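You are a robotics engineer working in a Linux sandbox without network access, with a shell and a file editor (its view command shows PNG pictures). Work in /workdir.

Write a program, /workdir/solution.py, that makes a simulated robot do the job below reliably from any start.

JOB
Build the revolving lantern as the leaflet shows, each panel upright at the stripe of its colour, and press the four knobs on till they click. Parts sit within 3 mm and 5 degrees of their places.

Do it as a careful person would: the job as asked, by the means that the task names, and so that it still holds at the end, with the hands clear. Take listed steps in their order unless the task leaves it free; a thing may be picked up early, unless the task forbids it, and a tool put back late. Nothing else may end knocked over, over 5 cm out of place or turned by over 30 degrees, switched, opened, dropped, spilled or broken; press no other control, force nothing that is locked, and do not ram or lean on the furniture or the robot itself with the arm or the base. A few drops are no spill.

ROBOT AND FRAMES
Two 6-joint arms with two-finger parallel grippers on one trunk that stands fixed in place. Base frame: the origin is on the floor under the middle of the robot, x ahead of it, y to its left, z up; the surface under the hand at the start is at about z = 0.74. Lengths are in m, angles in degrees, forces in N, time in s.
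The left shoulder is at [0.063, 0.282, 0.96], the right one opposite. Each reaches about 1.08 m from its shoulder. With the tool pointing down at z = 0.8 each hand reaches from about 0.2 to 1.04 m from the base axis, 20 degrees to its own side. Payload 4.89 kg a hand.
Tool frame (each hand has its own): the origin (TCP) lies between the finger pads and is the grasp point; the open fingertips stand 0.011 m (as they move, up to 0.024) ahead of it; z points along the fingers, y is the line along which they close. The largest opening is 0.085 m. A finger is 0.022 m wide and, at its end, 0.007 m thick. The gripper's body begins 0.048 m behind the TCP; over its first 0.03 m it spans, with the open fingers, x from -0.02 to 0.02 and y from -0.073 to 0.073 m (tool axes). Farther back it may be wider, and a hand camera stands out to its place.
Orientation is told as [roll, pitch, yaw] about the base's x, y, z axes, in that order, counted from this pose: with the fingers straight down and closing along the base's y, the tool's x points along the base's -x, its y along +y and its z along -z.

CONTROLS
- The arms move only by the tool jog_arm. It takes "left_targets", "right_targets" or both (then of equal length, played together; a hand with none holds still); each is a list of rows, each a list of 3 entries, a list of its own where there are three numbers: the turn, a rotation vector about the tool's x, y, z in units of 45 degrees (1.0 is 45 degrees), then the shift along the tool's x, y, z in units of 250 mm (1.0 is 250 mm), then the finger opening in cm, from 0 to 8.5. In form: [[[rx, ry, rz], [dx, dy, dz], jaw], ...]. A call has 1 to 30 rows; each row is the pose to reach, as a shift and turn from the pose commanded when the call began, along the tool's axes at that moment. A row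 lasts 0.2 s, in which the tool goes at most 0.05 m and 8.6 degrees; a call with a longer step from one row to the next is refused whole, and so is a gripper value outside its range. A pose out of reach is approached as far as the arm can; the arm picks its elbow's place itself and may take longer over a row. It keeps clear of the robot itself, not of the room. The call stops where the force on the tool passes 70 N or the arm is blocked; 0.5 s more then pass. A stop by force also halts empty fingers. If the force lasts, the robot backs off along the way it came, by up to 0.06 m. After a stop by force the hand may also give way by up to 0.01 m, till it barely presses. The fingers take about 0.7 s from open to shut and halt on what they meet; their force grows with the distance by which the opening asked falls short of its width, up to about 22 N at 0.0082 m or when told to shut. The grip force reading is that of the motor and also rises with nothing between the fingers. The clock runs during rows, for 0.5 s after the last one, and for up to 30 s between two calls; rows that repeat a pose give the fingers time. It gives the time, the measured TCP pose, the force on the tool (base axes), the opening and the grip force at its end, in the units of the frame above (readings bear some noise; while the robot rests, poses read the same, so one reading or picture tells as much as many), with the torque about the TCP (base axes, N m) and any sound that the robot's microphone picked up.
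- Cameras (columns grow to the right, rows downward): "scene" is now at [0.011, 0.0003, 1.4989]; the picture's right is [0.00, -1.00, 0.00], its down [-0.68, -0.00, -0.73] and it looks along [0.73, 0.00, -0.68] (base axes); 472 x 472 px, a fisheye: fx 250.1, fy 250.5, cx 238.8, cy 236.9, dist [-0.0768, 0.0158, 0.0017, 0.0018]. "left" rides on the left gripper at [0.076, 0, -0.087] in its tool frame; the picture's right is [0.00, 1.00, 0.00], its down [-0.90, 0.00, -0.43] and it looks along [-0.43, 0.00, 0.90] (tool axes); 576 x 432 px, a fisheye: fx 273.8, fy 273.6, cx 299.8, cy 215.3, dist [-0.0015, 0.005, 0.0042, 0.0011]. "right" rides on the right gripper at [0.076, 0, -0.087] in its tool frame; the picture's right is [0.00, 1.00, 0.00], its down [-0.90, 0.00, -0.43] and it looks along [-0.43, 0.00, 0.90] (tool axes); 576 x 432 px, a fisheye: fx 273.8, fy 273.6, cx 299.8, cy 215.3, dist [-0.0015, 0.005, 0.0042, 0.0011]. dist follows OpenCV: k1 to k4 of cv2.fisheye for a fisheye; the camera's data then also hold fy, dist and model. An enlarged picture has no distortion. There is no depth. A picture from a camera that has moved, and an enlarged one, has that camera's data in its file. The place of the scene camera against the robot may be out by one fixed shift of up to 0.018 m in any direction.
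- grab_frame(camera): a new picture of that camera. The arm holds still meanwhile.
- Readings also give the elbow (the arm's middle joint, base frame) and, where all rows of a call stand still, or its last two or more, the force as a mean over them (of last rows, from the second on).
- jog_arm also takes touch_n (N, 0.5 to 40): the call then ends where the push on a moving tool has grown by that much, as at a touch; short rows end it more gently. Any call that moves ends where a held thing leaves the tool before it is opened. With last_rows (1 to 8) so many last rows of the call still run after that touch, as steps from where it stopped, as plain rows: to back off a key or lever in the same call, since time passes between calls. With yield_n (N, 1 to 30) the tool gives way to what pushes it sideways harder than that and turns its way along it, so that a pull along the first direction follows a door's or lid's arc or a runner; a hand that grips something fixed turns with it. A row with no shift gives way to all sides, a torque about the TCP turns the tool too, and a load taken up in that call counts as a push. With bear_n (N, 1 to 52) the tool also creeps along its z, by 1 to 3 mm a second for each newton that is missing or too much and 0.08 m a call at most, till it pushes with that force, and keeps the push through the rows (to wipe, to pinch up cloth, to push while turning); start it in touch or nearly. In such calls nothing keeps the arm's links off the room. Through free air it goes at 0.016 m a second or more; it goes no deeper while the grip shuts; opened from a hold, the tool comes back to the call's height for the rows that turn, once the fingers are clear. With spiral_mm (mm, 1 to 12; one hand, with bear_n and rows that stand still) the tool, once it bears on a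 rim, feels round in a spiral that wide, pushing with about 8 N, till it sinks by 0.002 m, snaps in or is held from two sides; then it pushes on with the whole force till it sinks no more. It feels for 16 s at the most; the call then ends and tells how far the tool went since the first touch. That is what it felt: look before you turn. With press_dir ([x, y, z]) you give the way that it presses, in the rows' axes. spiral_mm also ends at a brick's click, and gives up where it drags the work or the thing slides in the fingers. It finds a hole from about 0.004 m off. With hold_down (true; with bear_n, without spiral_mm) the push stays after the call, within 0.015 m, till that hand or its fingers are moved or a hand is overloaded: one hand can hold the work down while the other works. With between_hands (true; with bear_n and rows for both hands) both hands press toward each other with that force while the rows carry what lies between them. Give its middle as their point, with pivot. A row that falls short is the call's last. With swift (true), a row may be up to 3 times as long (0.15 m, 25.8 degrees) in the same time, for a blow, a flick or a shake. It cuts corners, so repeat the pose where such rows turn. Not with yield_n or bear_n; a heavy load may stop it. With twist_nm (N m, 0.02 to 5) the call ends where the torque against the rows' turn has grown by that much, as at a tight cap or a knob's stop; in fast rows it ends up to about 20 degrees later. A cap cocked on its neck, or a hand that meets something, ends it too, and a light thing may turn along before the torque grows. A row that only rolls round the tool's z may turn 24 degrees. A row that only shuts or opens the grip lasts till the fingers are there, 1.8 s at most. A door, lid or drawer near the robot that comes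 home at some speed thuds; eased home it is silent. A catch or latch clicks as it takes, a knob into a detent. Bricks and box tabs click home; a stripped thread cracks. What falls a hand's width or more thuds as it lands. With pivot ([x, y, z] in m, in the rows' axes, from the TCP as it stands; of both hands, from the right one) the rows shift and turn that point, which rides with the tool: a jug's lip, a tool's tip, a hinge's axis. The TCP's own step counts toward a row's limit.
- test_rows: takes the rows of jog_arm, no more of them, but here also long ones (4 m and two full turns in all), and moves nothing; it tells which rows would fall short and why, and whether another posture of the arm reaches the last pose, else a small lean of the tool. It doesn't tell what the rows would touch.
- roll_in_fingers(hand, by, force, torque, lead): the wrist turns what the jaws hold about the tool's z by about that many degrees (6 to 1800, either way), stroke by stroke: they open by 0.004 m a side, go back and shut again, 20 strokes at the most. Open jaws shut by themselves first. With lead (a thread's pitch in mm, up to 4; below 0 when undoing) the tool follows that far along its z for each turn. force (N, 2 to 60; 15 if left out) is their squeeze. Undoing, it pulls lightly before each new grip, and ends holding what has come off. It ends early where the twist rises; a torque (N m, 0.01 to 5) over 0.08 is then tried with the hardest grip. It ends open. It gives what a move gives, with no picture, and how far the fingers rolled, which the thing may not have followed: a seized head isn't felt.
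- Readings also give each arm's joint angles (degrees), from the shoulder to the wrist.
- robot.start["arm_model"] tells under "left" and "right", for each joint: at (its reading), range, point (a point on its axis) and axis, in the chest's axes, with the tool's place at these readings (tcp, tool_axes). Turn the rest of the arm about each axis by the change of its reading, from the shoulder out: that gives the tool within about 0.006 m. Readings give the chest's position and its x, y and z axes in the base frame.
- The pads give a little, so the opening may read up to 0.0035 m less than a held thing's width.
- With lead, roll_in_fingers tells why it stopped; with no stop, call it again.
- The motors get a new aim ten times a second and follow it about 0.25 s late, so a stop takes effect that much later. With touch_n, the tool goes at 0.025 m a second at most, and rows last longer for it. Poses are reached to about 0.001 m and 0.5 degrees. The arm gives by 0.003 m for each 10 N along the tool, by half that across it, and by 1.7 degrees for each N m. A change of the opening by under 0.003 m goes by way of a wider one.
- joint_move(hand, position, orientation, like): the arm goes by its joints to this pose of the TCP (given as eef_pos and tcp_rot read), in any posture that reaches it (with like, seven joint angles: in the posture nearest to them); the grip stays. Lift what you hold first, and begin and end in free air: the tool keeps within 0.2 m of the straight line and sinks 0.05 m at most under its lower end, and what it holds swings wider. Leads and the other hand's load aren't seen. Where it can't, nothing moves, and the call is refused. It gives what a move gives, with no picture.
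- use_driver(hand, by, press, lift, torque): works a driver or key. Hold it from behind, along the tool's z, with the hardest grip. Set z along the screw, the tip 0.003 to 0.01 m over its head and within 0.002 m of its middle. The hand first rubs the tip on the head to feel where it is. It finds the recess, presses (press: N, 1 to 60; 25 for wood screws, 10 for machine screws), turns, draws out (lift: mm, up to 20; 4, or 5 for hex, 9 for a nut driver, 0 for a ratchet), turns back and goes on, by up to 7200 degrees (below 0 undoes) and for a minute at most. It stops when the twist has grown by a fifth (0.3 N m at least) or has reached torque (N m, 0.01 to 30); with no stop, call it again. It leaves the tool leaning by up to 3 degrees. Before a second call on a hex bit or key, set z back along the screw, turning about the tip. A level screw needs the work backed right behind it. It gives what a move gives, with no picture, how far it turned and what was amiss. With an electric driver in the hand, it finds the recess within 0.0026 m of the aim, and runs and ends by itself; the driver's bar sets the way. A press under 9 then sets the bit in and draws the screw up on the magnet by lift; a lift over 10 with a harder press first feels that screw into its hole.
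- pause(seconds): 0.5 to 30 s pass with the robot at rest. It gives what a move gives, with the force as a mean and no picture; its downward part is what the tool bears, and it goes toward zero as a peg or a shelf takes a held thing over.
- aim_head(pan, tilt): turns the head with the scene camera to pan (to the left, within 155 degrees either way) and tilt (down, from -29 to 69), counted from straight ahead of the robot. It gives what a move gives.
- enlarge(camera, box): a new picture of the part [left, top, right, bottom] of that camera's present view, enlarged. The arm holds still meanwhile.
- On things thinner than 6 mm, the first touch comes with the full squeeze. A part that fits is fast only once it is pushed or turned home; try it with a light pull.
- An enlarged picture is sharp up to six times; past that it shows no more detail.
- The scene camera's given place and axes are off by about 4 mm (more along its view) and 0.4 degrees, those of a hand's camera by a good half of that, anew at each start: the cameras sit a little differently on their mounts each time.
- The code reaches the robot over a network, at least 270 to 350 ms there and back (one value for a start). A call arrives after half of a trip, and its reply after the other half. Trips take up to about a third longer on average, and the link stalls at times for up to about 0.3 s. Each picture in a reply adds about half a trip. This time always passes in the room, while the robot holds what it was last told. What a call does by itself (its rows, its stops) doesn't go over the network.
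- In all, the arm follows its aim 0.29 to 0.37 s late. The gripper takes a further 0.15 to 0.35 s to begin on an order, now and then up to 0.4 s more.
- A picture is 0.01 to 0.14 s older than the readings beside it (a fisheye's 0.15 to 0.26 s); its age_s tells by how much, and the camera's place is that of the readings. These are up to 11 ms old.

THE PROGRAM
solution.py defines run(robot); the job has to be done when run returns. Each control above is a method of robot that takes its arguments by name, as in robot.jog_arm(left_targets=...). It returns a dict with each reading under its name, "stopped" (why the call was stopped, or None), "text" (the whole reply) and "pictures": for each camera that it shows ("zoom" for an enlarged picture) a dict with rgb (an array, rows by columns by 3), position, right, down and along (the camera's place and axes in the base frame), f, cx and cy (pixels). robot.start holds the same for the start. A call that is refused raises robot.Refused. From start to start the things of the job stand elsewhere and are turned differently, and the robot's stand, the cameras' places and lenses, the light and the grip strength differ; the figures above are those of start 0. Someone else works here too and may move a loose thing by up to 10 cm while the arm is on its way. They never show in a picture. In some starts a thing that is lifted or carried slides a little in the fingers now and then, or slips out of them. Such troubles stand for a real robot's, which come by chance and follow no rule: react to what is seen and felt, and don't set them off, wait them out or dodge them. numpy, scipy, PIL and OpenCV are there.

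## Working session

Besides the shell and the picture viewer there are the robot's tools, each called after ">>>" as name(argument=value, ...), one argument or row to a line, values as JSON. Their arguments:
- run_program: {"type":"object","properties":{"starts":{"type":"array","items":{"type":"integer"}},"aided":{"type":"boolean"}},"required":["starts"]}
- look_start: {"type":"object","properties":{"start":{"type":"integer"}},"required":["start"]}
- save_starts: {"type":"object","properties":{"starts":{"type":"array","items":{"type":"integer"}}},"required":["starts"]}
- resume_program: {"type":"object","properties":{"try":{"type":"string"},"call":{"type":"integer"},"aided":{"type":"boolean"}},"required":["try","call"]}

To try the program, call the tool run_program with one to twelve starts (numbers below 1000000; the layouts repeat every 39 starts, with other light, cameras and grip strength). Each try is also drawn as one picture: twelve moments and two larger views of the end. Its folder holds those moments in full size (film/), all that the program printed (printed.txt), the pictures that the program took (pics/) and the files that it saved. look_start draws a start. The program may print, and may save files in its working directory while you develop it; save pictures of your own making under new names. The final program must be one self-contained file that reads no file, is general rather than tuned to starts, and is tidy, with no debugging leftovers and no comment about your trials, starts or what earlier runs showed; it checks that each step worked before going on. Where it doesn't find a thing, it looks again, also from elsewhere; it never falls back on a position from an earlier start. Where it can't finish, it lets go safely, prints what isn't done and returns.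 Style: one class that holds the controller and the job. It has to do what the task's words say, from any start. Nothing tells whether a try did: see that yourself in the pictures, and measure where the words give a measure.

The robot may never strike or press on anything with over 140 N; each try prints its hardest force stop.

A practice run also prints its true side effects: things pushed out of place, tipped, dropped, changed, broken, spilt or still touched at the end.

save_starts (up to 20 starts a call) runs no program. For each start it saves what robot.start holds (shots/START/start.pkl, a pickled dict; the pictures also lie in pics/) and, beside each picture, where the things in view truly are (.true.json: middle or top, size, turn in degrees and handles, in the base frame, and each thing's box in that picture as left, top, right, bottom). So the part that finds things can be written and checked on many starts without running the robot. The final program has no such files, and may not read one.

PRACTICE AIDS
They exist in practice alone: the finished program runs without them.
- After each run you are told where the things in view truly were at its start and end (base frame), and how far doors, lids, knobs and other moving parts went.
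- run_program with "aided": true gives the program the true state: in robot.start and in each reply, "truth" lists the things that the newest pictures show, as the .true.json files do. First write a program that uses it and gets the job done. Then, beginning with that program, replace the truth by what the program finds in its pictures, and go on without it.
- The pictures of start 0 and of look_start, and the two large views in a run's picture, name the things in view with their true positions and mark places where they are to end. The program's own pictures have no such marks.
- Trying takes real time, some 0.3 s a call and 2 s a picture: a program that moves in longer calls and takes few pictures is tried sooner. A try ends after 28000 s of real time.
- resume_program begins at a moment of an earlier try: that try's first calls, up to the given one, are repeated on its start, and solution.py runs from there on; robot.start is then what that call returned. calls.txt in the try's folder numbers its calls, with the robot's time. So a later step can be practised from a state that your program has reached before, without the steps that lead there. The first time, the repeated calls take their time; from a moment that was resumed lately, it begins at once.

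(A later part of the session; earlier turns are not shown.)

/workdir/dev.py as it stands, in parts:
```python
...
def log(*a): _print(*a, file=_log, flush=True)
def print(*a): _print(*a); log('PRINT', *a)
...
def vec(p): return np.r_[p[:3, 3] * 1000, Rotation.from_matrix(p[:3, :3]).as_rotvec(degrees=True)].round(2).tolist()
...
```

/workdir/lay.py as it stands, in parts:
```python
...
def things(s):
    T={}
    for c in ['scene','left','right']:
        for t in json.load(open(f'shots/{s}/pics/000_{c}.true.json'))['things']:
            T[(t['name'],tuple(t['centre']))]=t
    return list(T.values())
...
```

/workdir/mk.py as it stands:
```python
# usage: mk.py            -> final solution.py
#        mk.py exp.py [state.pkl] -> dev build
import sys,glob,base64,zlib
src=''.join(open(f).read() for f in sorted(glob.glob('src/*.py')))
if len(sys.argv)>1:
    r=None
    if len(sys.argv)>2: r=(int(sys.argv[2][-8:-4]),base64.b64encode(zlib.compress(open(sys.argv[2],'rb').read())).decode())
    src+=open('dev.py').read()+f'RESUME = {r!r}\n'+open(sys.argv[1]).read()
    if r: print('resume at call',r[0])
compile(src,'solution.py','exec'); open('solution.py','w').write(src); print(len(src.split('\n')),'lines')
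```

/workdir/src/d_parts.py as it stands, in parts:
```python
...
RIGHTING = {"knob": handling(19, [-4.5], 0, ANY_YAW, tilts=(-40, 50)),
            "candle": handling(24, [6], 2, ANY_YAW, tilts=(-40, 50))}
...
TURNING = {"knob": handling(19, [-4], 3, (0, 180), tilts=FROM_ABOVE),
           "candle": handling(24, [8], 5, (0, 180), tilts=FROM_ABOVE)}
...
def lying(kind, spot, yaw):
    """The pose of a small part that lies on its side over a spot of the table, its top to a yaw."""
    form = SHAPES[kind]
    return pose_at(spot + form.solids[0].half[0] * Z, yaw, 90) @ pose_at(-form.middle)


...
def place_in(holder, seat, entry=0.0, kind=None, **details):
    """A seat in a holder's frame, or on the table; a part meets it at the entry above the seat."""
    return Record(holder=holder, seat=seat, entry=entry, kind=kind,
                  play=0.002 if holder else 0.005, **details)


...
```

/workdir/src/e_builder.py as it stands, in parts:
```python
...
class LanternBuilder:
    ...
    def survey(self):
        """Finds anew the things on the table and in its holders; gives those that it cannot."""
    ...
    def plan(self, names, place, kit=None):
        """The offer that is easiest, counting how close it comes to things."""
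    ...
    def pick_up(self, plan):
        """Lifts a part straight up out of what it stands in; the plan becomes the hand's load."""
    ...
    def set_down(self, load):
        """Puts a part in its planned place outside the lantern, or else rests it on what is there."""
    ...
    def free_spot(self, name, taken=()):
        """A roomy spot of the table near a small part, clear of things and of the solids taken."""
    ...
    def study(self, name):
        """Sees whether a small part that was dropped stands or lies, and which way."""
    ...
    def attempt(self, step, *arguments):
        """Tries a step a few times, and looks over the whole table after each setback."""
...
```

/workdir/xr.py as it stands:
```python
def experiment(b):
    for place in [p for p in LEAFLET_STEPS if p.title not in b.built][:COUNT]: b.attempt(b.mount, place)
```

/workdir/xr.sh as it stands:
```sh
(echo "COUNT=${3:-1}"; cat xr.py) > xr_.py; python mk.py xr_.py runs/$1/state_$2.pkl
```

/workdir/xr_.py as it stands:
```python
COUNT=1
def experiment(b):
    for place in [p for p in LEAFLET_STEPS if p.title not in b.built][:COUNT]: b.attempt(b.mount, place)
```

```bash
cd /workdir && grep -E "^(PRINT S|==| FOUND| plan|END| SURVEY|  inhand| VERIFY)|TOUCH|STOP|heard" runs/031_start5/log.txt | cut -c1-170; sh xr.sh 030_start18 0124
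```

```text
== MOUNT yellow-green knob call 752 t0
== STANDUP knob 2 call 752 t0
PRINT Setback: knob 2 is not where it was.
 SURVEY missing []
== MOUNT yellow-green knob call 782 t2179.5
== STANDUP knob 2 call 782 t2179.5
 plan ['knob 0', 'knob 1', 'knob 2', 'knob 3'] ('knob 2', 'left', array([  0., -10.,   0.]), array([-0.0028,  0.    ,  0.0287]), -40, np.float64(2.74)) 8.7s
   j804 t2260.7 l n20 {'touch_n': 5} p[0.817, 0.3172, 0.8465] r[-3.7, -11.4, 1.1] F[0.3, 0.4, 0.4] T[-0.01, -0.02, 0.02] g0.0385  STOP stopped in row 3 (left hand): the f
PRINT Setback: something is in the way of knob 2.
 SURVEY missing []
== MOUNT yellow-green knob call 827 t2313.1
 plan ['knob 0', 'knob 1', 'knob 2', 'knob 3'] ('knob 2', 'left', array([  0., -10.,   0.]), array([-0.0028,  0.    ,  0.0287]), -40, np.float64(2.75)) 11.2s
   j835 t2352.8 l n20 {'touch_n': 5} p[0.8173, 0.3183, 0.848] r[-3.9, -11.3, 0.7] F[0.0, 0.2, 0.1] T[-0.03, 0.01, -0.01] g0.0389  STOP stopped in row 3 (left hand): the f
PRINT Setback: something is in the way of knob 2.
 SURVEY missing []
== MOUNT yellow-green knob call 858 t2406.7
 plan ['knob 0', 'knob 1', 'knob 2', 'knob 3'] ('knob 2', 'left', array([  0., -10.,   0.]), array([-0.0028,  0.    ,  0.0287]), -40, np.float64(2.75)) 11.2s
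   j865 t2450.1 l n4  p[0.8157, 0.3188, 0.8552] r[-5.4, -9.8, 1.1] F[1.2, 1.5, 3.8] T[-0.04, -0.01, -0.01] g0.064 {'stops so far': '1, the hardest at 75 N'} STOP stopped 
PRINT Setback: the left arm was stopped: stopped in row 4 (left hand): the force on the tool passed its limit at 75 N (the readings are from after the stop); the commande
 SURVEY missing []
== MOUNT yellow-green knob call 881 t2488.4
 plan ['knob 0', 'knob 1', 'knob 2', 'knob 3'] ('knob 2', 'left', array([  0., -10.,   0.]), array([-0.0028,  0.    ,  0.0287]), -40, np.float64(2.74)) 11.5s
   j889 t2526.5 l n19 {'touch_n': 5} p[0.8151, 0.3207, 0.8441] r[-3.1, -10.6, 0.8] F[0.2, 2.0, 5.2] T[-0.29, 0.03, -0.02] g0.039 {'stops so far': '1, the hardest at 75 N'
PRINT Setback: something is in the way of knob 2.
resume at call 124
1838 lines
```

>>> resume_program(
  try="030_start18",
  call=124,
)

```text
start 18: the program ran to its end; ended at 599 s after 90 calls; force stops 0; side effects: none; picture: runs/032_start18/film.png
truly, at the start (base frame, m): stub candle middle [0.868, -0.484, 0.759], turned 153.0 degrees; picture drum middle [0.98, 0.424, 0.784], turned 37.0 degrees; grooved post middle [0.686, -0.171, 0.836], turned -79.0 degrees; grooved post middle [0.697, -0.222, 0.836], turned -79.0 degrees; grooved post middle [0.707, -0.273, 0.836], turned -79.0 degrees; grooved post middle [0.717, -0.324, 0.836], turned -79.0 degrees; red blossom panel middle [0.912, 0.24, 0.813], turned -84.0 degrees; yellow butterfly panel middle [0.829, 0.231, 0.813], turned -84.0 degrees; green lotus panel middle [0.954, 0.245, 0.813], turned -84.0 degrees; blue moon panel middle [0.87, 0.235, 0.813], turned -84.0 degrees; top frame middle [0.924, -0.295, 0.744], turned -30.0 degrees; corner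 knob middle [0.75, 0.283, 0.752], turned -9.0 degrees; corner knob middle [0.665, 0.312, 0.752], turned 58.0 degrees; corner knob middle [0.848, 0.358, 0.752], turned -59.0 degrees; corner knob middle [0.783, 0.367, 0.752], turned 17.0 degrees; post block middle [0.702, -0.248, 0.755], turned -79.0 degrees
truly, at the end (base frame, m): stub candle middle [0.767, 0.007, 0.769], turned -64.0 degrees; picture drum middle [0.98, 0.424, 0.784], turned 37.0 degrees; grooved post middle [0.686, -0.171, 0.836], turned -79.0 degrees; grooved post middle [0.697, -0.222, 0.836], turned -79.0 degrees; grooved post middle [0.707, -0.273, 0.836], turned -79.0 degrees; grooved post middle [0.717, -0.324, 0.836], turned -79.0 degrees; red blossom panel middle [0.912, 0.24, 0.813], turned -84.0 degrees; yellow butterfly panel middle [0.829, 0.231, 0.813], turned -84.0 degrees; green lotus panel middle [0.954, 0.245, 0.813], turned -84.0 degrees; blue moon panel middle [0.87, 0.235, 0.813], turned -84.0 degrees; top frame middle [0.924, -0.295, 0.744], turned -30.0 degrees; corner knob middle [0.75, 0.283, 0.752], turned -9.0 degrees; corner knob middle [0.665, 0.312, 0.752], turned 58.0 degrees; corner knob middle [0.848, 0.358, 0.752], turned -59.0 degrees; corner knob middle [0.783, 0.367, 0.752], turned 17.0 degrees; lantern floor middle [0.767, 0.03, 0.808], turned -89.0 degrees
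```

```bash
cd /workdir && grep -E "^(PRINT S|==| FOUND| plan|END| SURVEY|  inhand| VERIFY)|TOUCH|STOP|heard" runs/032_start18/log.txt | cut -c1-170; cp $(ls runs/032_start18/fit_*candle* | tail -1) v.jpg; python -c "
import cv2;cv2.imwrite('v.png',cv2.resize(cv2.imread('v.jpg'),None,fx=.6,fy=.6))"
```

```text
== MOUNT candle call 124 t0
== STANDUP candle call 124 t0
 plan ['candle'] ('candle', 'right', array([180.,  50.,   0.]), array([-0.0168,  0.    ,  0.0298]), 80, np.float64(1.74)) 0.3s
  inhand [-0.54, -0.02, 0.75, -0.22, -0.84, -0.29]
  inhand [-0.05, 0.2, 0.16, -0.13, -0.14, -0.01]
 plan ['candle'] ('candle', 'right', array([-20.,  10.,   0.]), array([ 0.0026, -0.0009,  0.0475]), -40, np.float64(2.43)) 4.7s
  inhand [0.45, -0.09, -0.9, 0.04, -0.8, 0.0]
  inhand [-0.18, -0.16, 0.18, 0.07, 0.03, 0.0]
   j207 t588.5 r n9 {'touch_n': 3} p[0.7694, 0.0047, 0.7959] r[0.0, 10.7, -59.2] F[-0.2, 0.2, 0.9] T[-0.07, 0.02, -0.03] g0.0237  STOP stopped in row 5 (right hand): the 
 VERIFY candle True [0.2, 0.03, 0.49, -0.23, -0.44, -40.03]
```

View /workdir/v.png

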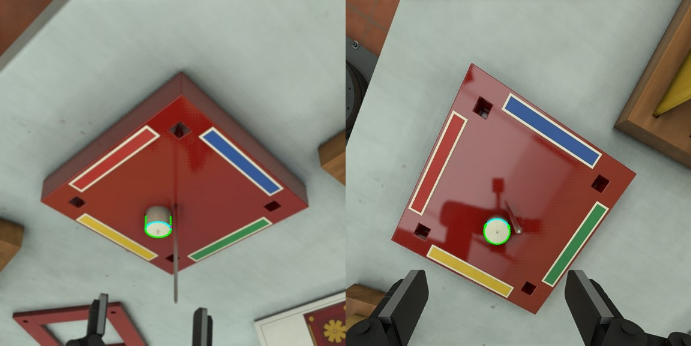

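```bash
cd /workdir && cat > xk.py <<'E'
def experiment(b):
    b.attempt(b.calibrate); b.attempt(b.take_stock)
    for k,(kind,yaws) in enumerate((('knob 0',(100,20)),('knob 1',(-100,)),('knob 2',(180,)),('knob 3',(-100,-10)),('candle',(100,10)))):
        name=kind; t=b.things[name]
        try:
            for i,yaw in enumerate(yaws):
                spot=b.free_spot(name)
                load=b.plan([name],place_in(None,lying(t.kind,spot,yaw)),(TURNING if i else RIGHTING)[t.kind]); b.pick_up(load); b.set_down(load)
                t.fall=Record(pose=t.pose,place=load.place)
                if i+1<len(yaws): b.study(name)
        except RuntimeError as e: print('lay',name,e)
        log('PRINT LAID',name,vec(t.pose))
        if t.fall:
            b.survey()
            try: b.attempt(b.put_in_order)
            except RuntimeError as e: print(e); t.fall=None
        log('PRINT STANDS',name,vec(t.pose))
E
python mk.py xk.py
```

```text
1852 lines
```

>>> run_program(
  starts=[5,17],
)

```text
start 5: the program ran to its end; ended at 176 s after 68 calls; force stops 0; side effects: none; picture: runs/033_start5/film.png
truly, at the start (base frame, m): stub candle middle [0.901, -0.436, 0.759], turned 57.0 degrees; picture drum middle [1.039, 0.358, 0.784], turned -104.0 degrees; grooved post middle [0.749, -0.194, 0.836], turned -70.0 degrees; grooved post middle [0.766, -0.243, 0.836], turned -70.0 degrees; grooved post middle [0.784, -0.292, 0.836], turned -70.0 degrees; grooved post middle [0.802, -0.341, 0.836], turned -70.0 degrees; red blossom panel middle [0.801, 0.189, 0.813], turned -101.0 degrees; yellow butterfly panel middle [0.719, 0.205, 0.813], turned -101.0 degrees; green lotus panel middle [0.842, 0.18, 0.813], turned -101.0 degrees;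 blue moon panel middle [0.76, 0.197, 0.813], turned -101.0 degrees; top frame middle [1.018, -0.305, 0.744], turned -173.0 degrees; corner knob middle [0.651, 0.369, 0.752], turned 154.0 degrees; corner knob middle [0.712, 0.384, 0.752], turned -135.0 degrees; corner knob middle [0.753, 0.329, 0.752], turned 19.0 degrees; corner knob middle [0.825, 0.315, 0.752], turned 68.0 degrees; panel block middle [0.784, 0.192, 0.753], turned -101.0 degrees
truly, at the end (base frame, m): stub candle middle [0.901, -0.436, 0.759], turned 57.0 degrees; picture drum middle [1.039, 0.358, 0.784], turned -104.0 degrees; grooved post middle [0.749, -0.194, 0.836], turned -70.0 degrees; grooved post middle [0.766, -0.243, 0.836], turned -70.0 degrees; grooved post middle [0.784, -0.292, 0.836], turned -70.0 degrees; grooved post middle [0.802, -0.341, 0.836], turned -70.0 degrees; red blossom panel middle [0.801, 0.189, 0.813], turned -101.0 degrees; yellow butterfly panel middle [0.719, 0.205, 0.813], turned -101.0 degrees; green lotus panel middle [0.842, 0.18, 0.813], turned -101.0 degrees; blue moon panel middle [0.76, 0.197, 0.813], turned -101.0 degrees; top frame middle [1.018, -0.305, 0.744], turned -173.0 degrees; corner knob middle [0.651, 0.369, 0.752], turned 154.0 degrees; corner knob middle [0.712, 0.384, 0.752], turned -135.0 degrees; corner knob middle [0.753, 0.329, 0.752], turned 19.0 degrees; corner knob middle [0.825, 0.315, 0.752], turned 68.0 degrees; lantern floor middle [0.825, -0.02, 0.808], turned -90.0 degrees
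lay knob 0 no hand can bring knob 0 to where it belongs
lay knob 1 no hand can bring knob 1 to where it belongs
lay knob 2 no hand can bring knob 2 to where it belongs
lay knob 3 no hand can bring knob 3 to where it belongs
lay candle no hand can bring candle to where it belongs

start 17: the program ran to its end; ended at 172 s after 68 calls; force stops 0; side effects: none; picture: runs/033_start17/film.png
truly, at the start (base frame, m): stub candle middle [0.974, -0.377, 0.759], turned -170.0 degrees; picture drum middle [0.761, 0.531, 0.784], turned -92.0 degrees; grooved post middle [0.674, -0.174, 0.836], turned -98.0 degrees; grooved post middle [0.666, -0.226, 0.836], turned -98.0 degrees; grooved post middle [0.658, -0.277, 0.836], turned -98.0 degrees; grooved post middle [0.651, -0.329, 0.836], turned -98.0 degrees; red blossom panel middle [0.87, 0.253, 0.813], turned -79.0 degrees; yellow butterfly panel middle [0.787, 0.237, 0.813], turned -79.0 degrees; green lotus panel middle [0.911, 0.261, 0.813], turned -79.0 degrees; blue moon panel middle [0.828, 0.245, 0.813], turned -79.0 degrees; top frame middle [0.914, -0.19, 0.744], turned 178.0 degrees; corner knob middle [0.709, 0.322, 0.752], turned -89.0 degrees; corner knob middle [0.645, 0.396, 0.752], turned -56.0 degrees; corner knob middle [0.865, 0.414, 0.752], turned -64.0 degrees; corner knob middle [0.646, 0.349, 0.752], turned -11.0 degrees; post block middle [0.662, -0.252, 0.755], turned -98.0 degrees
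truly, at the end (base frame, m): stub candle middle [0.974, -0.377, 0.759], turned -170.0 degrees; picture drum middle [0.761, 0.531, 0.784], turned -92.0 degrees; grooved post middle [0.674, -0.174, 0.836], turned -98.0 degrees; grooved post middle [0.666, -0.226, 0.836], turned -98.0 degrees; grooved post middle [0.658, -0.277, 0.836], turned -98.0 degrees; grooved post middle [0.651, -0.329, 0.836], turned -98.0 degrees; red blossom panel middle [0.87, 0.253, 0.813], turned -79.0 degrees; yellow butterfly panel middle [0.787, 0.237, 0.813], turned -79.0 degrees; green lotus panel middle [0.911, 0.261, 0.813], turned -79.0 degrees; blue moon panel middle [0.828, 0.245, 0.813], turned -79.0 degrees; top frame middle [0.914, -0.19, 0.744], turned 178.0 degrees; corner knob middle [0.709, 0.322, 0.752], turned -89.0 degrees; corner knob middle [0.645, 0.396, 0.752], turned -56.0 degrees; corner knob middle [0.865, 0.414, 0.752], turned -64.0 degrees; corner knob middle [0.646, 0.349, 0.752], turned -11.0 degrees; post block middle [0.662, -0.252, 0.755], turned -98.0 degrees
lay knob 0 no hand can bring knob 0 to where it belongs
lay knob 1 no hand can bring knob 1 to where it belongs
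lay knob 2 no hand can bring knob 2 to where it belongs
lay knob 3 no hand can bring knob 3 to where it belongs
lay candle no hand can bring candle to where it belongs
```

```bash
cd /workdir && for r in 033_start5 033_start17; do grep -E "^(PRINT|==| FOUND| plan|END| SURVEY|  inhand| VERIFY)|TOUCH|STOP|heard" runs/$r/log.txt | sed 's/ T\[.*//; s/array//g; s/np.float64//' | cut -c1-130; done
```

```text
 SURVEY missing []
PRINT lay knob 0 no hand can bring knob 0 to where it belongs
PRINT LAID knob 0 [711.02, 382.74, 740.82, 0.0, 0.0, 0.0]
PRINT STANDS knob 0 [711.02, 382.74, 740.82, 0.0, 0.0, 0.0]
PRINT lay knob 1 no hand can bring knob 1 to where it belongs
PRINT LAID knob 1 [649.78, 367.99, 740.82, 0.0, 0.0, 0.0]
PRINT STANDS knob 1 [649.78, 367.99, 740.82, 0.0, 0.0, 0.0]
PRINT lay knob 2 no hand can bring knob 2 to where it belongs
PRINT LAID knob 2 [823.97, 313.45, 740.82, 0.0, 0.0, 0.0]
PRINT STANDS knob 2 [823.97, 313.45, 740.82, 0.0, 0.0, 0.0]
PRINT lay knob 3 no hand can bring knob 3 to where it belongs
PRINT LAID knob 3 [752.29, 327.78, 740.82, 0.0, 0.0, 0.0]
PRINT STANDS knob 3 [752.29, 327.78, 740.82, 0.0, 0.0, 0.0]
PRINT lay candle no hand can bring candle to where it belongs
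PRINT LAID candle [899.86, -437.32, 740.82, 0.0, 0.0, 0.0]
PRINT STANDS candle [899.86, -437.32, 740.82, 0.0, 0.0, 0.0]
 SURVEY missing []
PRINT lay knob 0 no hand can bring knob 0 to where it belongs
PRINT LAID knob 0 [708.66, 321.59, 741.18, 0.0, 0.0, 0.0]
PRINT STANDS knob 0 [708.66, 321.59, 741.18, 0.0, 0.0, 0.0]
PRINT lay knob 1 no hand can bring knob 1 to where it belongs
PRINT LAID knob 1 [864.93, 413.26, 741.18, 0.0, 0.0, 0.0]
PRINT STANDS knob 1 [864.93, 413.26, 741.18, 0.0, 0.0, 0.0]
PRINT lay knob 2 no hand can bring knob 2 to where it belongs
PRINT LAID knob 2 [645.14, 395.25, 741.18, 0.0, 0.0, 0.0]
PRINT STANDS knob 2 [645.14, 395.25, 741.18, 0.0, 0.0, 0.0]
PRINT lay knob 3 no hand can bring knob 3 to where it belongs
PRINT LAID knob 3 [646.12, 348.58, 741.18, 0.0, 0.0, 0.0]
PRINT STANDS knob 3 [646.12, 348.58, 741.18, 0.0, 0.0, 0.0]
PRINT lay candle no hand can bring candle to where it belongs
PRINT LAID candle [972.52, -377.78, 741.18, 0.0, 0.0, 0.0]
PRINT STANDS candle [972.52, -377.78, 741.18, 0.0, 0.0, 0.0]
```

```bash
cd /workdir; ls; wc -l src/*.py; cat mk.py; cat xall.py
```

```text
ba0.py
ba1.py
bak
c0.npy
c1.npz
c23.pkl
ctx.sh
dev.py
ed.py
exp_survey.py
f1.txt
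f2.txt
fake.py
floors.pkl
g1.py
g2.py
lay.py
lg.sh
lib0.py
marks.pkl
mk.py
mont.py
off.py
pics
rl.sh
runs
shots
shp.py
sm.py
solution.py
src
start0
t1.py
t10.py
t11.py
t12.py
t13.py
t14.py
t15.py
t16.py
t17.py
t18.py
t19.py
t2.py
t20.py
t21.py
t22.py
t23.py
t24.py
t25.py
t26.py
t27.py
t28.py
t3.py
t4.py
t5.py
t6.py
t7.py
t8.py
t9.py
v.jpg
v.png
vis0.py
x1.py
x2.py
xall.py
xdrop.py
xf.py
xf.sh
xf_.py
xg.py
xg_.py
xk.py
xr.py
xr.sh
xr_.py
  237 src/a_geom.py
  174 src/b_shapes.py
  321 src/c_vision.py
  129 src/d_parts.py
  882 src/e_builder.py
 1743 total
# usage: mk.py            -> final solution.py
#        mk.py exp.py [state.pkl] -> dev build
import sys,glob,base64,zlib
src=''.join(open(f).read() for f in sorted(glob.glob('src/*.py')))
if len(sys.argv)>1:
    r=None
    if len(sys.argv)>2: r=(int(sys.argv[2][-8:-4]),base64.b64encode(zlib.compress(open(sys.argv[2],'rb').read())).decode())
    src+=open('dev.py').read()+f'RESUME = {r!r}\n'+open(sys.argv[1]).read()
    if r: print('resume at call',r[0])
compile(src,'solution.py','exec'); open('solution.py','w').write(src); print(len(src.split('\n')),'lines')
def experiment(b): b.do_job()
```

```bash
cd /workdir; cat src/a_geom.py src/b_shapes.py
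```

```text
"""Builds the revolving lantern with a two-armed robot.

The hand cameras are first calibrated on the lantern's floor. Then each part is found by its
colour, measured by fitting its edges, picked up, measured again in the hand, put in by touch and
checked in its place. Lengths are in metres and angles in degrees; the tables of shapes are in
millimetres. A pose is a 4 x 4 matrix.
"""
from contextlib import suppress
from itertools import permutations, product
from types import SimpleNamespace as Record

import cv2
import numpy as np
from scipy.optimize import least_squares
from scipy.sparse.csgraph import dijkstra
from scipy.spatial.distance import cdist
from scipy.spatial.transform import Rotation

MM = 0.001
X, Y, Z = np.eye(3)
HANDS = ("left", "right")
OTHER = {"left": "right", "right": "left"}
SIDE = {"left": 1, "right": -1}


# ---------------------------------------------------------------------------------------- poses

def pose_at(position=(0, 0, 0), yaw=0.0, pitch=0.0, roll=0.0):
    pose = np.eye(4)
    pose[:3, :3] = Rotation.from_euler("xyz", [roll, pitch, yaw], degrees=True).as_matrix()
    pose[:3, 3] = position
    return pose


def tool_at(position, yaw=0.0, pitch=0.0, roll=0.0):
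    """The tool's pose for angles as the robot tells them: all zero is fingers down."""
    return pose_at(position, yaw, pitch, roll) @ np.diag([-1.0, 1.0, -1.0, 1.0])


def tool_angles(pose):
    """Yaw, pitch and roll of a tool's pose."""
    return Rotation.from_matrix(pose[:3, :3] * [-1, 1, -1]).as_euler("xyz", degrees=True)[::-1]


def nudge(step):
    """The pose for a shift and a rotation vector in radians; also for a stack of them."""
    step = np.asarray(step, float)
    pose = np.zeros(step.shape[:-1] + (4, 4))
    pose[..., :3, :3] = Rotation.from_rotvec(step[..., 3:]).as_matrix()
    pose[..., :3, 3] = step[..., :3]
    pose[..., 3, 3] = 1
    return pose


def shifted(pose, shift):
    moved = pose.copy()
    moved[:3, 3] += shift
    return moved


def backed(pose, length):
    """A tool's pose, drawn back along its fingers."""
    return shifted(pose, -length * pose[:3, 2])


def between(first, second, share):
    turn = Rotation.from_matrix(first[:3, :3].T @ second[:3, :3]).as_rotvec()
    return shifted(first @ nudge([0, 0, 0, *share * turn]), share * (second - first)[:3, 3])


def inverse(pose):
    return np.linalg.inv(pose)


def carry(pose, points):
    """Points of a frame, told in the frame in which its pose is given."""
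    return np.asarray(points) @ pose[:3, :3].T + pose[:3, 3]


def unit(vectors):
    return vectors / np.maximum(np.linalg.norm(vectors, axis=-1, keepdims=True), 1e-12)


def wrap(angle, period=360.0):
    return (angle + period / 2) % period - period / 2


def yaw_of(pose):
    return np.degrees(np.arctan2(pose[1, 0], pose[0, 0]))


def lean_of(pose):
    return np.degrees(np.arccos(np.clip(pose[2, 2], -1, 1)))


def turn_between(first, second):
    return np.degrees(Rotation.from_matrix(first[:3, :3].T @ second[:3, :3]).magnitude())


def gap_between(first, second):
    return np.linalg.norm(first[:3, 3] - second[:3, 3])


# --------------------------------------------------------------------------------------- solids
# A solid is a box, or a cylinder along its z, given by its pose and its half sizes.

def block(x, y, z, is_round=False):
    """A solid from its three ranges in millimetres; a single number n stands for (-n, n)."""
    low, high = np.array([(-r, r) if np.isscalar(r) else r for r in (x, y, z)], float).T * MM
    return Record(pose=pose_at((low + high) / 2), half=abs(high - low) / 2, is_round=is_round)


def rod(radius, z):
    return block(radius, radius, z, is_round=True)


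def placed(pose, solids):
    return [Record(pose=pose @ s.pose, half=s.half, is_round=s.is_round) for s in solids]


def skeleton(solids, spacing=0.008):
    """Points along the edges of solids."""
    points = [np.zeros((0, 3))]
    for solid in solids:
        ticks = [np.linspace(-h, h, int(2 * h / spacing) + 2) for h in solid.half]
        if solid.is_round:
            angles = np.linspace(0, 2 * np.pi, 4 + int(4 * solid.half[0] / spacing), False)
            own = [(solid.half[0] * np.cos(a), solid.half[0] * np.sin(a), z)
                   for k, a in enumerate(angles)
                   for z in (ticks[2][[0, -1]] if k % 3 else ticks[2])]
        else:
            ends = [t[[0, -1]] for t in ticks]
            own = [p for k in range(3) for p in product(*ends[:k], ticks[k], *ends[k + 1:])]
        points.append(carry(solid.pose, own))
    return np.concatenate(points)


def distance(points, solids):
    """For each point the distance to the nearest solid; below zero inside one."""
    nearest = np.full(len(points), np.inf)
    for solid in solids:
        local = (points - solid.pose[:3, 3]) @ solid.pose[:3, :3]
        out = abs(local) - solid.half
        if solid.is_round:
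            out[:, 0] = np.hypot(local[:, 0], local[:, 1]) - solid.half[0]
            out[:, 1] = -np.inf
        outside = np.sqrt((np.maximum(out, 0) ** 2).sum(1))
        nearest = np.minimum(nearest, outside + np.minimum(out.max(1), 0))
    return nearest


def clearance(points, solids, enough=0.06):
    """The least distance between points and solids, counted up to what is enough."""
    sizes = np.linalg.norm([solid.half for solid in solids], axis=1)
    bounds = cdist([solid.pose[:3, 3] for solid in solids], points) - sizes[:, None]
    for k in np.argsort(bounds.min(1)):
        near = bounds[k] < enough
        if not near.any():
            break
        enough = min(enough, distance(points[near], solids[k:k + 1]).min())
    return enough


def hidden(points, eye, solids, margin=0.0):
    """Which points lie behind a solid, grown by the margin, as seen from the eye."""
    behind = np.zeros(len(points), bool)
    for solid in solids:
        start = (eye - solid.pose[:3, 3]) @ solid.pose[:3, :3]
        ray = (points - eye) @ solid.pose[:3, :3] + 1e-12
        half = solid.half + margin
        near, far = (-half - start) / ray, (half - start) / ray
        enter, leave = np.minimum(near, far).max(1), np.maximum(near, far).min(1)
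        if solid.is_round:
            square = (ray[:, :2] ** 2).sum(1)
            middle = -(ray[:, :2] @ start[:2]) / square
            chord = middle ** 2 - (start[:2] @ start[:2] - half[0] ** 2) / square
            chord = np.sqrt(np.maximum(chord, 0))
            enter, leave = np.maximum(enter, middle - chord), np.minimum(leave, middle + chord)
        behind |= (enter < leave) & (enter < 1) & (enter > 0)
    return behind


# ---------------------------------------------------------------------------------------- robot

UPPER_ARM, FOREARM, WRIST_OFFSET, WRIST_LINK, TOOL_LENGTH = 0.425, 0.392, 0.134, 0.1, 0.242
WIDE_OPEN = 0.085
CAMERA_MOUNT = np.array([[0, -0.9028, -0.43, 0.076], [1, 0, 0, 0],
                         [0, -0.43, 0.9028, -0.087], [0, 0, 0, 1]])


def fingertip(opening):
    """How far the fingertips stand ahead of the TCP."""
    swing = (opening / 2 - 0.0055) / 0.0573
    return 0.0243 - 0.0573 * (1 - np.sqrt(1 - swing ** 2))


def gripper_solids(opening):
    """The gripper with its camera in the tool's frame; the first four solids are the fingers' ends."""
    half, tip = opening / 2 / MM, fingertip(opening) / MM
    finger = [(11, 0, 8, tip - 38, tip), (10, 8, 15, tip - 42, tip - 6),
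              (14, 1, 33, tip - 58, tip - 38), (18, 1, 45 - half / 4, tip - 72, tip - 52)]
    solids = [block(x, (side * (half + inner), side * (half + outer)), (back, front))
              for x, inner, outer, back, front in finger for side in (1, -1)]
    return solids + [block(20, 65 + half / 4, (-95, -47)), rod(39, (-290, -93)),
                     block((62, 100), 16, (-116, -78)), block((35, 70), 6, (-125, -98)),
                     block((-55, -28), 17, (-121, -78))]


def arm_posture(shoulder, side, pose):
    """How an arm with its elbow up holds the tool at a pose, or None if it cannot.

    Gives the arm's heading, the wrist's turn, the reach that is left and the line of the links.
    """
    wrist = pose[:3, 3] - TOOL_LENGTH * pose[:3, 2]
    out = (wrist - shoulder)[:2]
    if np.hypot(*out) < 0.28:
        return None
    heading = np.arctan2(out[1], out[0]) + side * np.arcsin(WRIST_OFFSET / np.hypot(*out))
    ahead = np.array([np.cos(heading), np.sin(heading), 0])
    across = np.array([ahead[1], -ahead[0], 0])
    link = np.cross(across, pose[:3, 2])
    if np.linalg.norm(link) < 0.35:
        return None
    link, inward = unit(link), side * across
    forearm_end = wrist - WRIST_LINK * link - WRIST_OFFSET * inward
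    span = np.linalg.norm(forearm_end - shoulder)
    turn = np.degrees(np.arctan2(-pose[:3, 1] @ link, -pose[:3, 0] @ link))
    if span > UPPER_ARM + FOREARM - 0.003 or abs(turn) > 170:
        return None
    line = (forearm_end - shoulder) / span
    along = (UPPER_ARM ** 2 - FOREARM ** 2 + span ** 2) / (2 * span)
    elbow = shoulder + along * line + np.sqrt(UPPER_ARM ** 2 - along ** 2) * np.cross(across, line)
    links = [shoulder + WRIST_OFFSET * inward, elbow + WRIST_OFFSET * inward, elbow, forearm_end,
             forearm_end + WRIST_OFFSET * inward, wrist]
    return Record(heading=np.degrees(heading), turn=turn, reach_left=UPPER_ARM + FOREARM - span,
                  links=np.concatenate([np.linspace(a, b, 6) for a, b in zip(links, links[1:])]))


# ---------------------------------------------------------------------------------------- edges
# An edge point is a row: place, direction, the normals of its two faces, and its sort.

CREASE, SMOOTH, MARK, WHITE_LINE = range(4)


def line(start, end, first, second, sort=CREASE):
    start, end = np.array(start, float) * MM, np.array(end, float) * MM
    count = int(np.clip(np.linalg.norm(end - start) / 0.002, 3, 20))
    return [np.r_[start + (end - start) * t, unit(end - start), first, second, sort]
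            for t in (np.arange(count) + 0.75) / (count + 0.5)]


def rectangle(x, y):
    """Its corners, anticlockwise; a single number n stands for the range (-n, n)."""
    (x0, x1), (y0, y1) = [(-r, r) if np.isscalar(r) else r for r in (x, y)]
    return [(x0, y0), (x1, y0), (x1, y1), (x0, y1)]


def quarter_turned(corners, quarters):
    return [tuple(carry(pose_at(yaw=90 * quarters), (x, y, 0))[:2]) for x, y in corners]


def sides(corners):
    return list(zip(corners, corners[1:] + corners[:1]))


def prism(corners, bottom, top):
    """The edges of an upright prism; its body lies to the left of the way round its corners."""
    walls = [unit(np.array([b[1] - a[1], a[0] - b[0], 0.0])) for a, b in sides(corners)]
    rows = []
    for k, (a, b) in enumerate(sides(corners)):
        rows += line((*a, bottom), (*a, top), walls[k - 1], walls[k])
        rows += line((*a, top), (*b, top), walls[k], Z)
        rows += line((*a, bottom), (*b, bottom), walls[k], -Z)
    return rows


def marking(corners, height, sort=MARK):
    """An outline on a level face; a white line has its white to the left of the way round."""
    return [row for a, b in sides(corners) for row in line((*a, height), (*b, height), Z, Z, sort)]


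def ring(radius, height, middle=(0, 0), below=(0, 1), above=(0, 1), sort=MARK):
    """A level circle; the normals of its faces are given as (outward, upward)."""
    rows = []
    for angle in np.linspace(0, 2 * np.pi, int(np.clip(4 * radius, 12, 72)), False):
        out = np.array([np.cos(angle), np.sin(angle), 0])
        rows.append(np.r_[(radius * out + (*middle, height)) * MM, np.cross(Z, out),
                          below[0] * out + below[1] * Z, above[0] * out + above[1] * Z, sort])
    return rows


def slopes(profile):
    """The normals, as (outward, upward), along a profile of (radius, height) from the bottom."""
    return [unit(np.array([b[1] - a[1], a[0] - b[0]], float)) for a, b in zip(profile, profile[1:])]


def rims(profile):
    normals = slopes(profile)
    return [row for corner, below, above in zip(profile[1:], normals, normals[1:])
            for row in ring(*corner, (0, 0), below, above, SMOOTH if below @ above > 0.6 else CREASE)]


def flanks(profile, eye):
    """The straight pieces of a turned body's outline, as seen from the eye."""
    rows = []
    for (a, b), (out, up) in zip(zip(profile, profile[1:]), slopes(profile)):
        cosine = (a[0] * MM * out - up * (eye[2] - a[1] * MM)) / (out * np.hypot(*eye[:2]) + 1e-9)
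        for side in (1, -1) if abs(cosine) < 1 else ():
            angle = np.arctan2(eye[1], eye[0]) + side * np.arccos(cosine)
            ray = np.array([np.cos(angle), np.sin(angle), 0])
            normal, toward = out * ray + up * Z, 0.05 * unit(eye)
            rows += line(a[0] * ray + a[1] * Z, b[0] * ray + b[1] * Z,
                         normal + toward, normal - toward, SMOOTH)
    return rows


# --------------------------------------------------------------------------------------- shapes
# Each shape stands on its z = 0. Probes are places (x, y, z) with the colour that shows there.

FLOOR_TOP, CORNER, TENON, POST_TOP, PIN_TOP = 30, 65, 20, 151, 170
CANDLE_HOLE = (0, -23)
STRIPES = ("green", "blue", "red", "yellow")
CORNERS = rectangle(CORNER, CORNER)
POST_SLOTS = (-78, -26, 26, 78)
PANEL_SLOTS = (-63, -21, 21, 63)


def shape(solids, edges=(), profiles=(), probes=(), period=None):
    """A turned shape has no period; another looks the same after a turn by its period."""
    edges = list(edges) + [row for profile in profiles for row in rims(profile)]
    points = skeleton(solids)
    return Record(solids=solids, edges=np.array(edges), profiles=profiles, probes=probes,
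                  colours={probe[3] for probe in probes}, period=period, skeleton=points,
                  middle=points.mean(0) * Z)


def probes(colour, height, places):
    return [(x, y, height, colour) for x, y in places]


def around(radius, count=8):
    return [(radius * np.cos(a), radius * np.sin(a)) for a in np.linspace(0, 2 * np.pi, count, False)]


def floor_shape():
    edges = prism(rectangle(90, 90), 0, FLOOR_TOP) + ring(13.3, FLOOR_TOP, CANDLE_HOLE)
    marks = probes("red", FLOOR_TOP, rectangle(45, 45) + rectangle(80, 80))
    for k, colour in enumerate(STRIPES):
        socket = rectangle(*[(CORNER - 6.7, CORNER + 6.7)] * 2)
        edges += marking(quarter_turned(socket, k), FLOOR_TOP)
        edges += marking(quarter_turned(rectangle((72, 87), 50), k), FLOOR_TOP, WHITE_LINE)
        edges += marking(quarter_turned(rectangle((74, 85), 48)[::-1], k), FLOOR_TOP, WHITE_LINE)
        marks += probes(colour, FLOOR_TOP, quarter_turned([(79.5, y) for y in (-42, -20, 20, 42)], k))
    return shape([block(90, 90, (0, FLOOR_TOP)), rod(1.6, (FLOOR_TOP, 137))], edges,
                 probes=marks, period=360)


def post_shape():
    """The grooves face +x and +y."""
    section = [(-9, -9), (9, -9), (9, -2.8), (3, -2.8), (3, 2.8), (9, 2.8), (9, 9), (2.8, 9),
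               (2.8, 3), (-2.8, 3), (-2.8, 9), (-9, 9)]
    return shape([block(9, 9, (TENON, POST_TOP)), block(6, 6, (0, TENON)),
                  rod(2.7, (POST_TOP, PIN_TOP))],
                 prism(section, TENON, POST_TOP) + prism(rectangle(5.8, 5.8), 0, TENON),
                 [[(2.7, POST_TOP), (2.7, PIN_TOP - 3.5), (1.2, PIN_TOP), (0, PIN_TOP)]], period=360)


def frame_shape():
    edges = prism(rectangle(79, 79), 0, 9) + prism(rectangle(51, 51)[::-1], 0, 9)
    edges += [row for corner in CORNERS for row in ring(3.8, 9, corner)]
    bars = [block((51, 79), 79, (0, 9)), block((-79, -51), 79, (0, 9)),
            block(51, (51, 79), (0, 9)), block(51, (-79, -51), (0, 9))]
    marks = []
    for k in range(4):
        marks += probes("red", 9, quarter_turned([(56, 0), (74, 0), (65, 35), (65, -35), (74, 74)], k))
        marks += probes("table", 0, quarter_turned([(35, 35), (92, 45), (92, -45)], k))
    return shape(bars, edges, probes=marks, period=90)


def holder_shape(x, y, height, marks):
    """A wooden block with bare table round it."""
    marks = marks + probes("wood", height, rectangle(x - 5, y - 5) + [(0, y - 5), (0, 5 - y)])
    marks += probes("table", 0, rectangle(x + 14, y + 14))
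    return shape([block(x, y, (0, height))], prism(rectangle(x, y), 0, height),
                 probes=marks, period=180)


KNOB_PROFILE = [(0, 0), (9.2, 0), (9.5, 3), (9.5, 10), (7.4, 16), (3.4, 20), (0, 24)]
SHAPES = {
    "floor": floor_shape(),
    "post": post_shape(),
    "frame": frame_shape(),
    "panel": shape([block(2, 61, (0, 130))], prism(rectangle(2, 61), 0, 130), period=180),
    "candle": shape([rod(12, (0, 37))], profiles=[[(0, 0), (12, 0), (12, 37), (0, 37)]],
                    probes=probes("wax", 20, around(5, 4)) + probes("wax", 37, around(7, 6))
                    + probes("bare", 19, around(28))),
    "wick": shape([rod(12, (0, 37))], profiles=[[(0.6, z), (0.6, z + 1)] for z in range(38, 42)]),
    "drum": shape([rod(41.5, (0, 70)), rod(7, (70, 89))],
                  profiles=[[(0, 0), (41.5, 0), (41.5, 70), (0, 70)], [(7, 72), (7, 89), (0, 89)]],
                  probes=probes("yellow", 68, around(18, 7) + around(30, 11))
                  + probes("other", 68, around(50))),
    "knob": shape([rod(9.4, (0, 12)), rod(5, (12, 21))], profiles=[KNOB_PROFILE],
                  probes=probes("yellow", 10, around(4, 4)) + probes("table", 0, around(27))),
    "post block": holder_shape(30, 105, 30, probes(
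        "wood", 30, product((-22, 22), (-52, 0, 52))) + probes(
        "table", 0, product((-44, 44), (-52, 0, 52)))),
    "rack": holder_shape(85, 75, 26, probes(
        "paint", 134, product(PANEL_SLOTS, (-50, 0, 50))) + probes(
        "wood", 26, product((-42, 42), (-69, 69)))),
}
```

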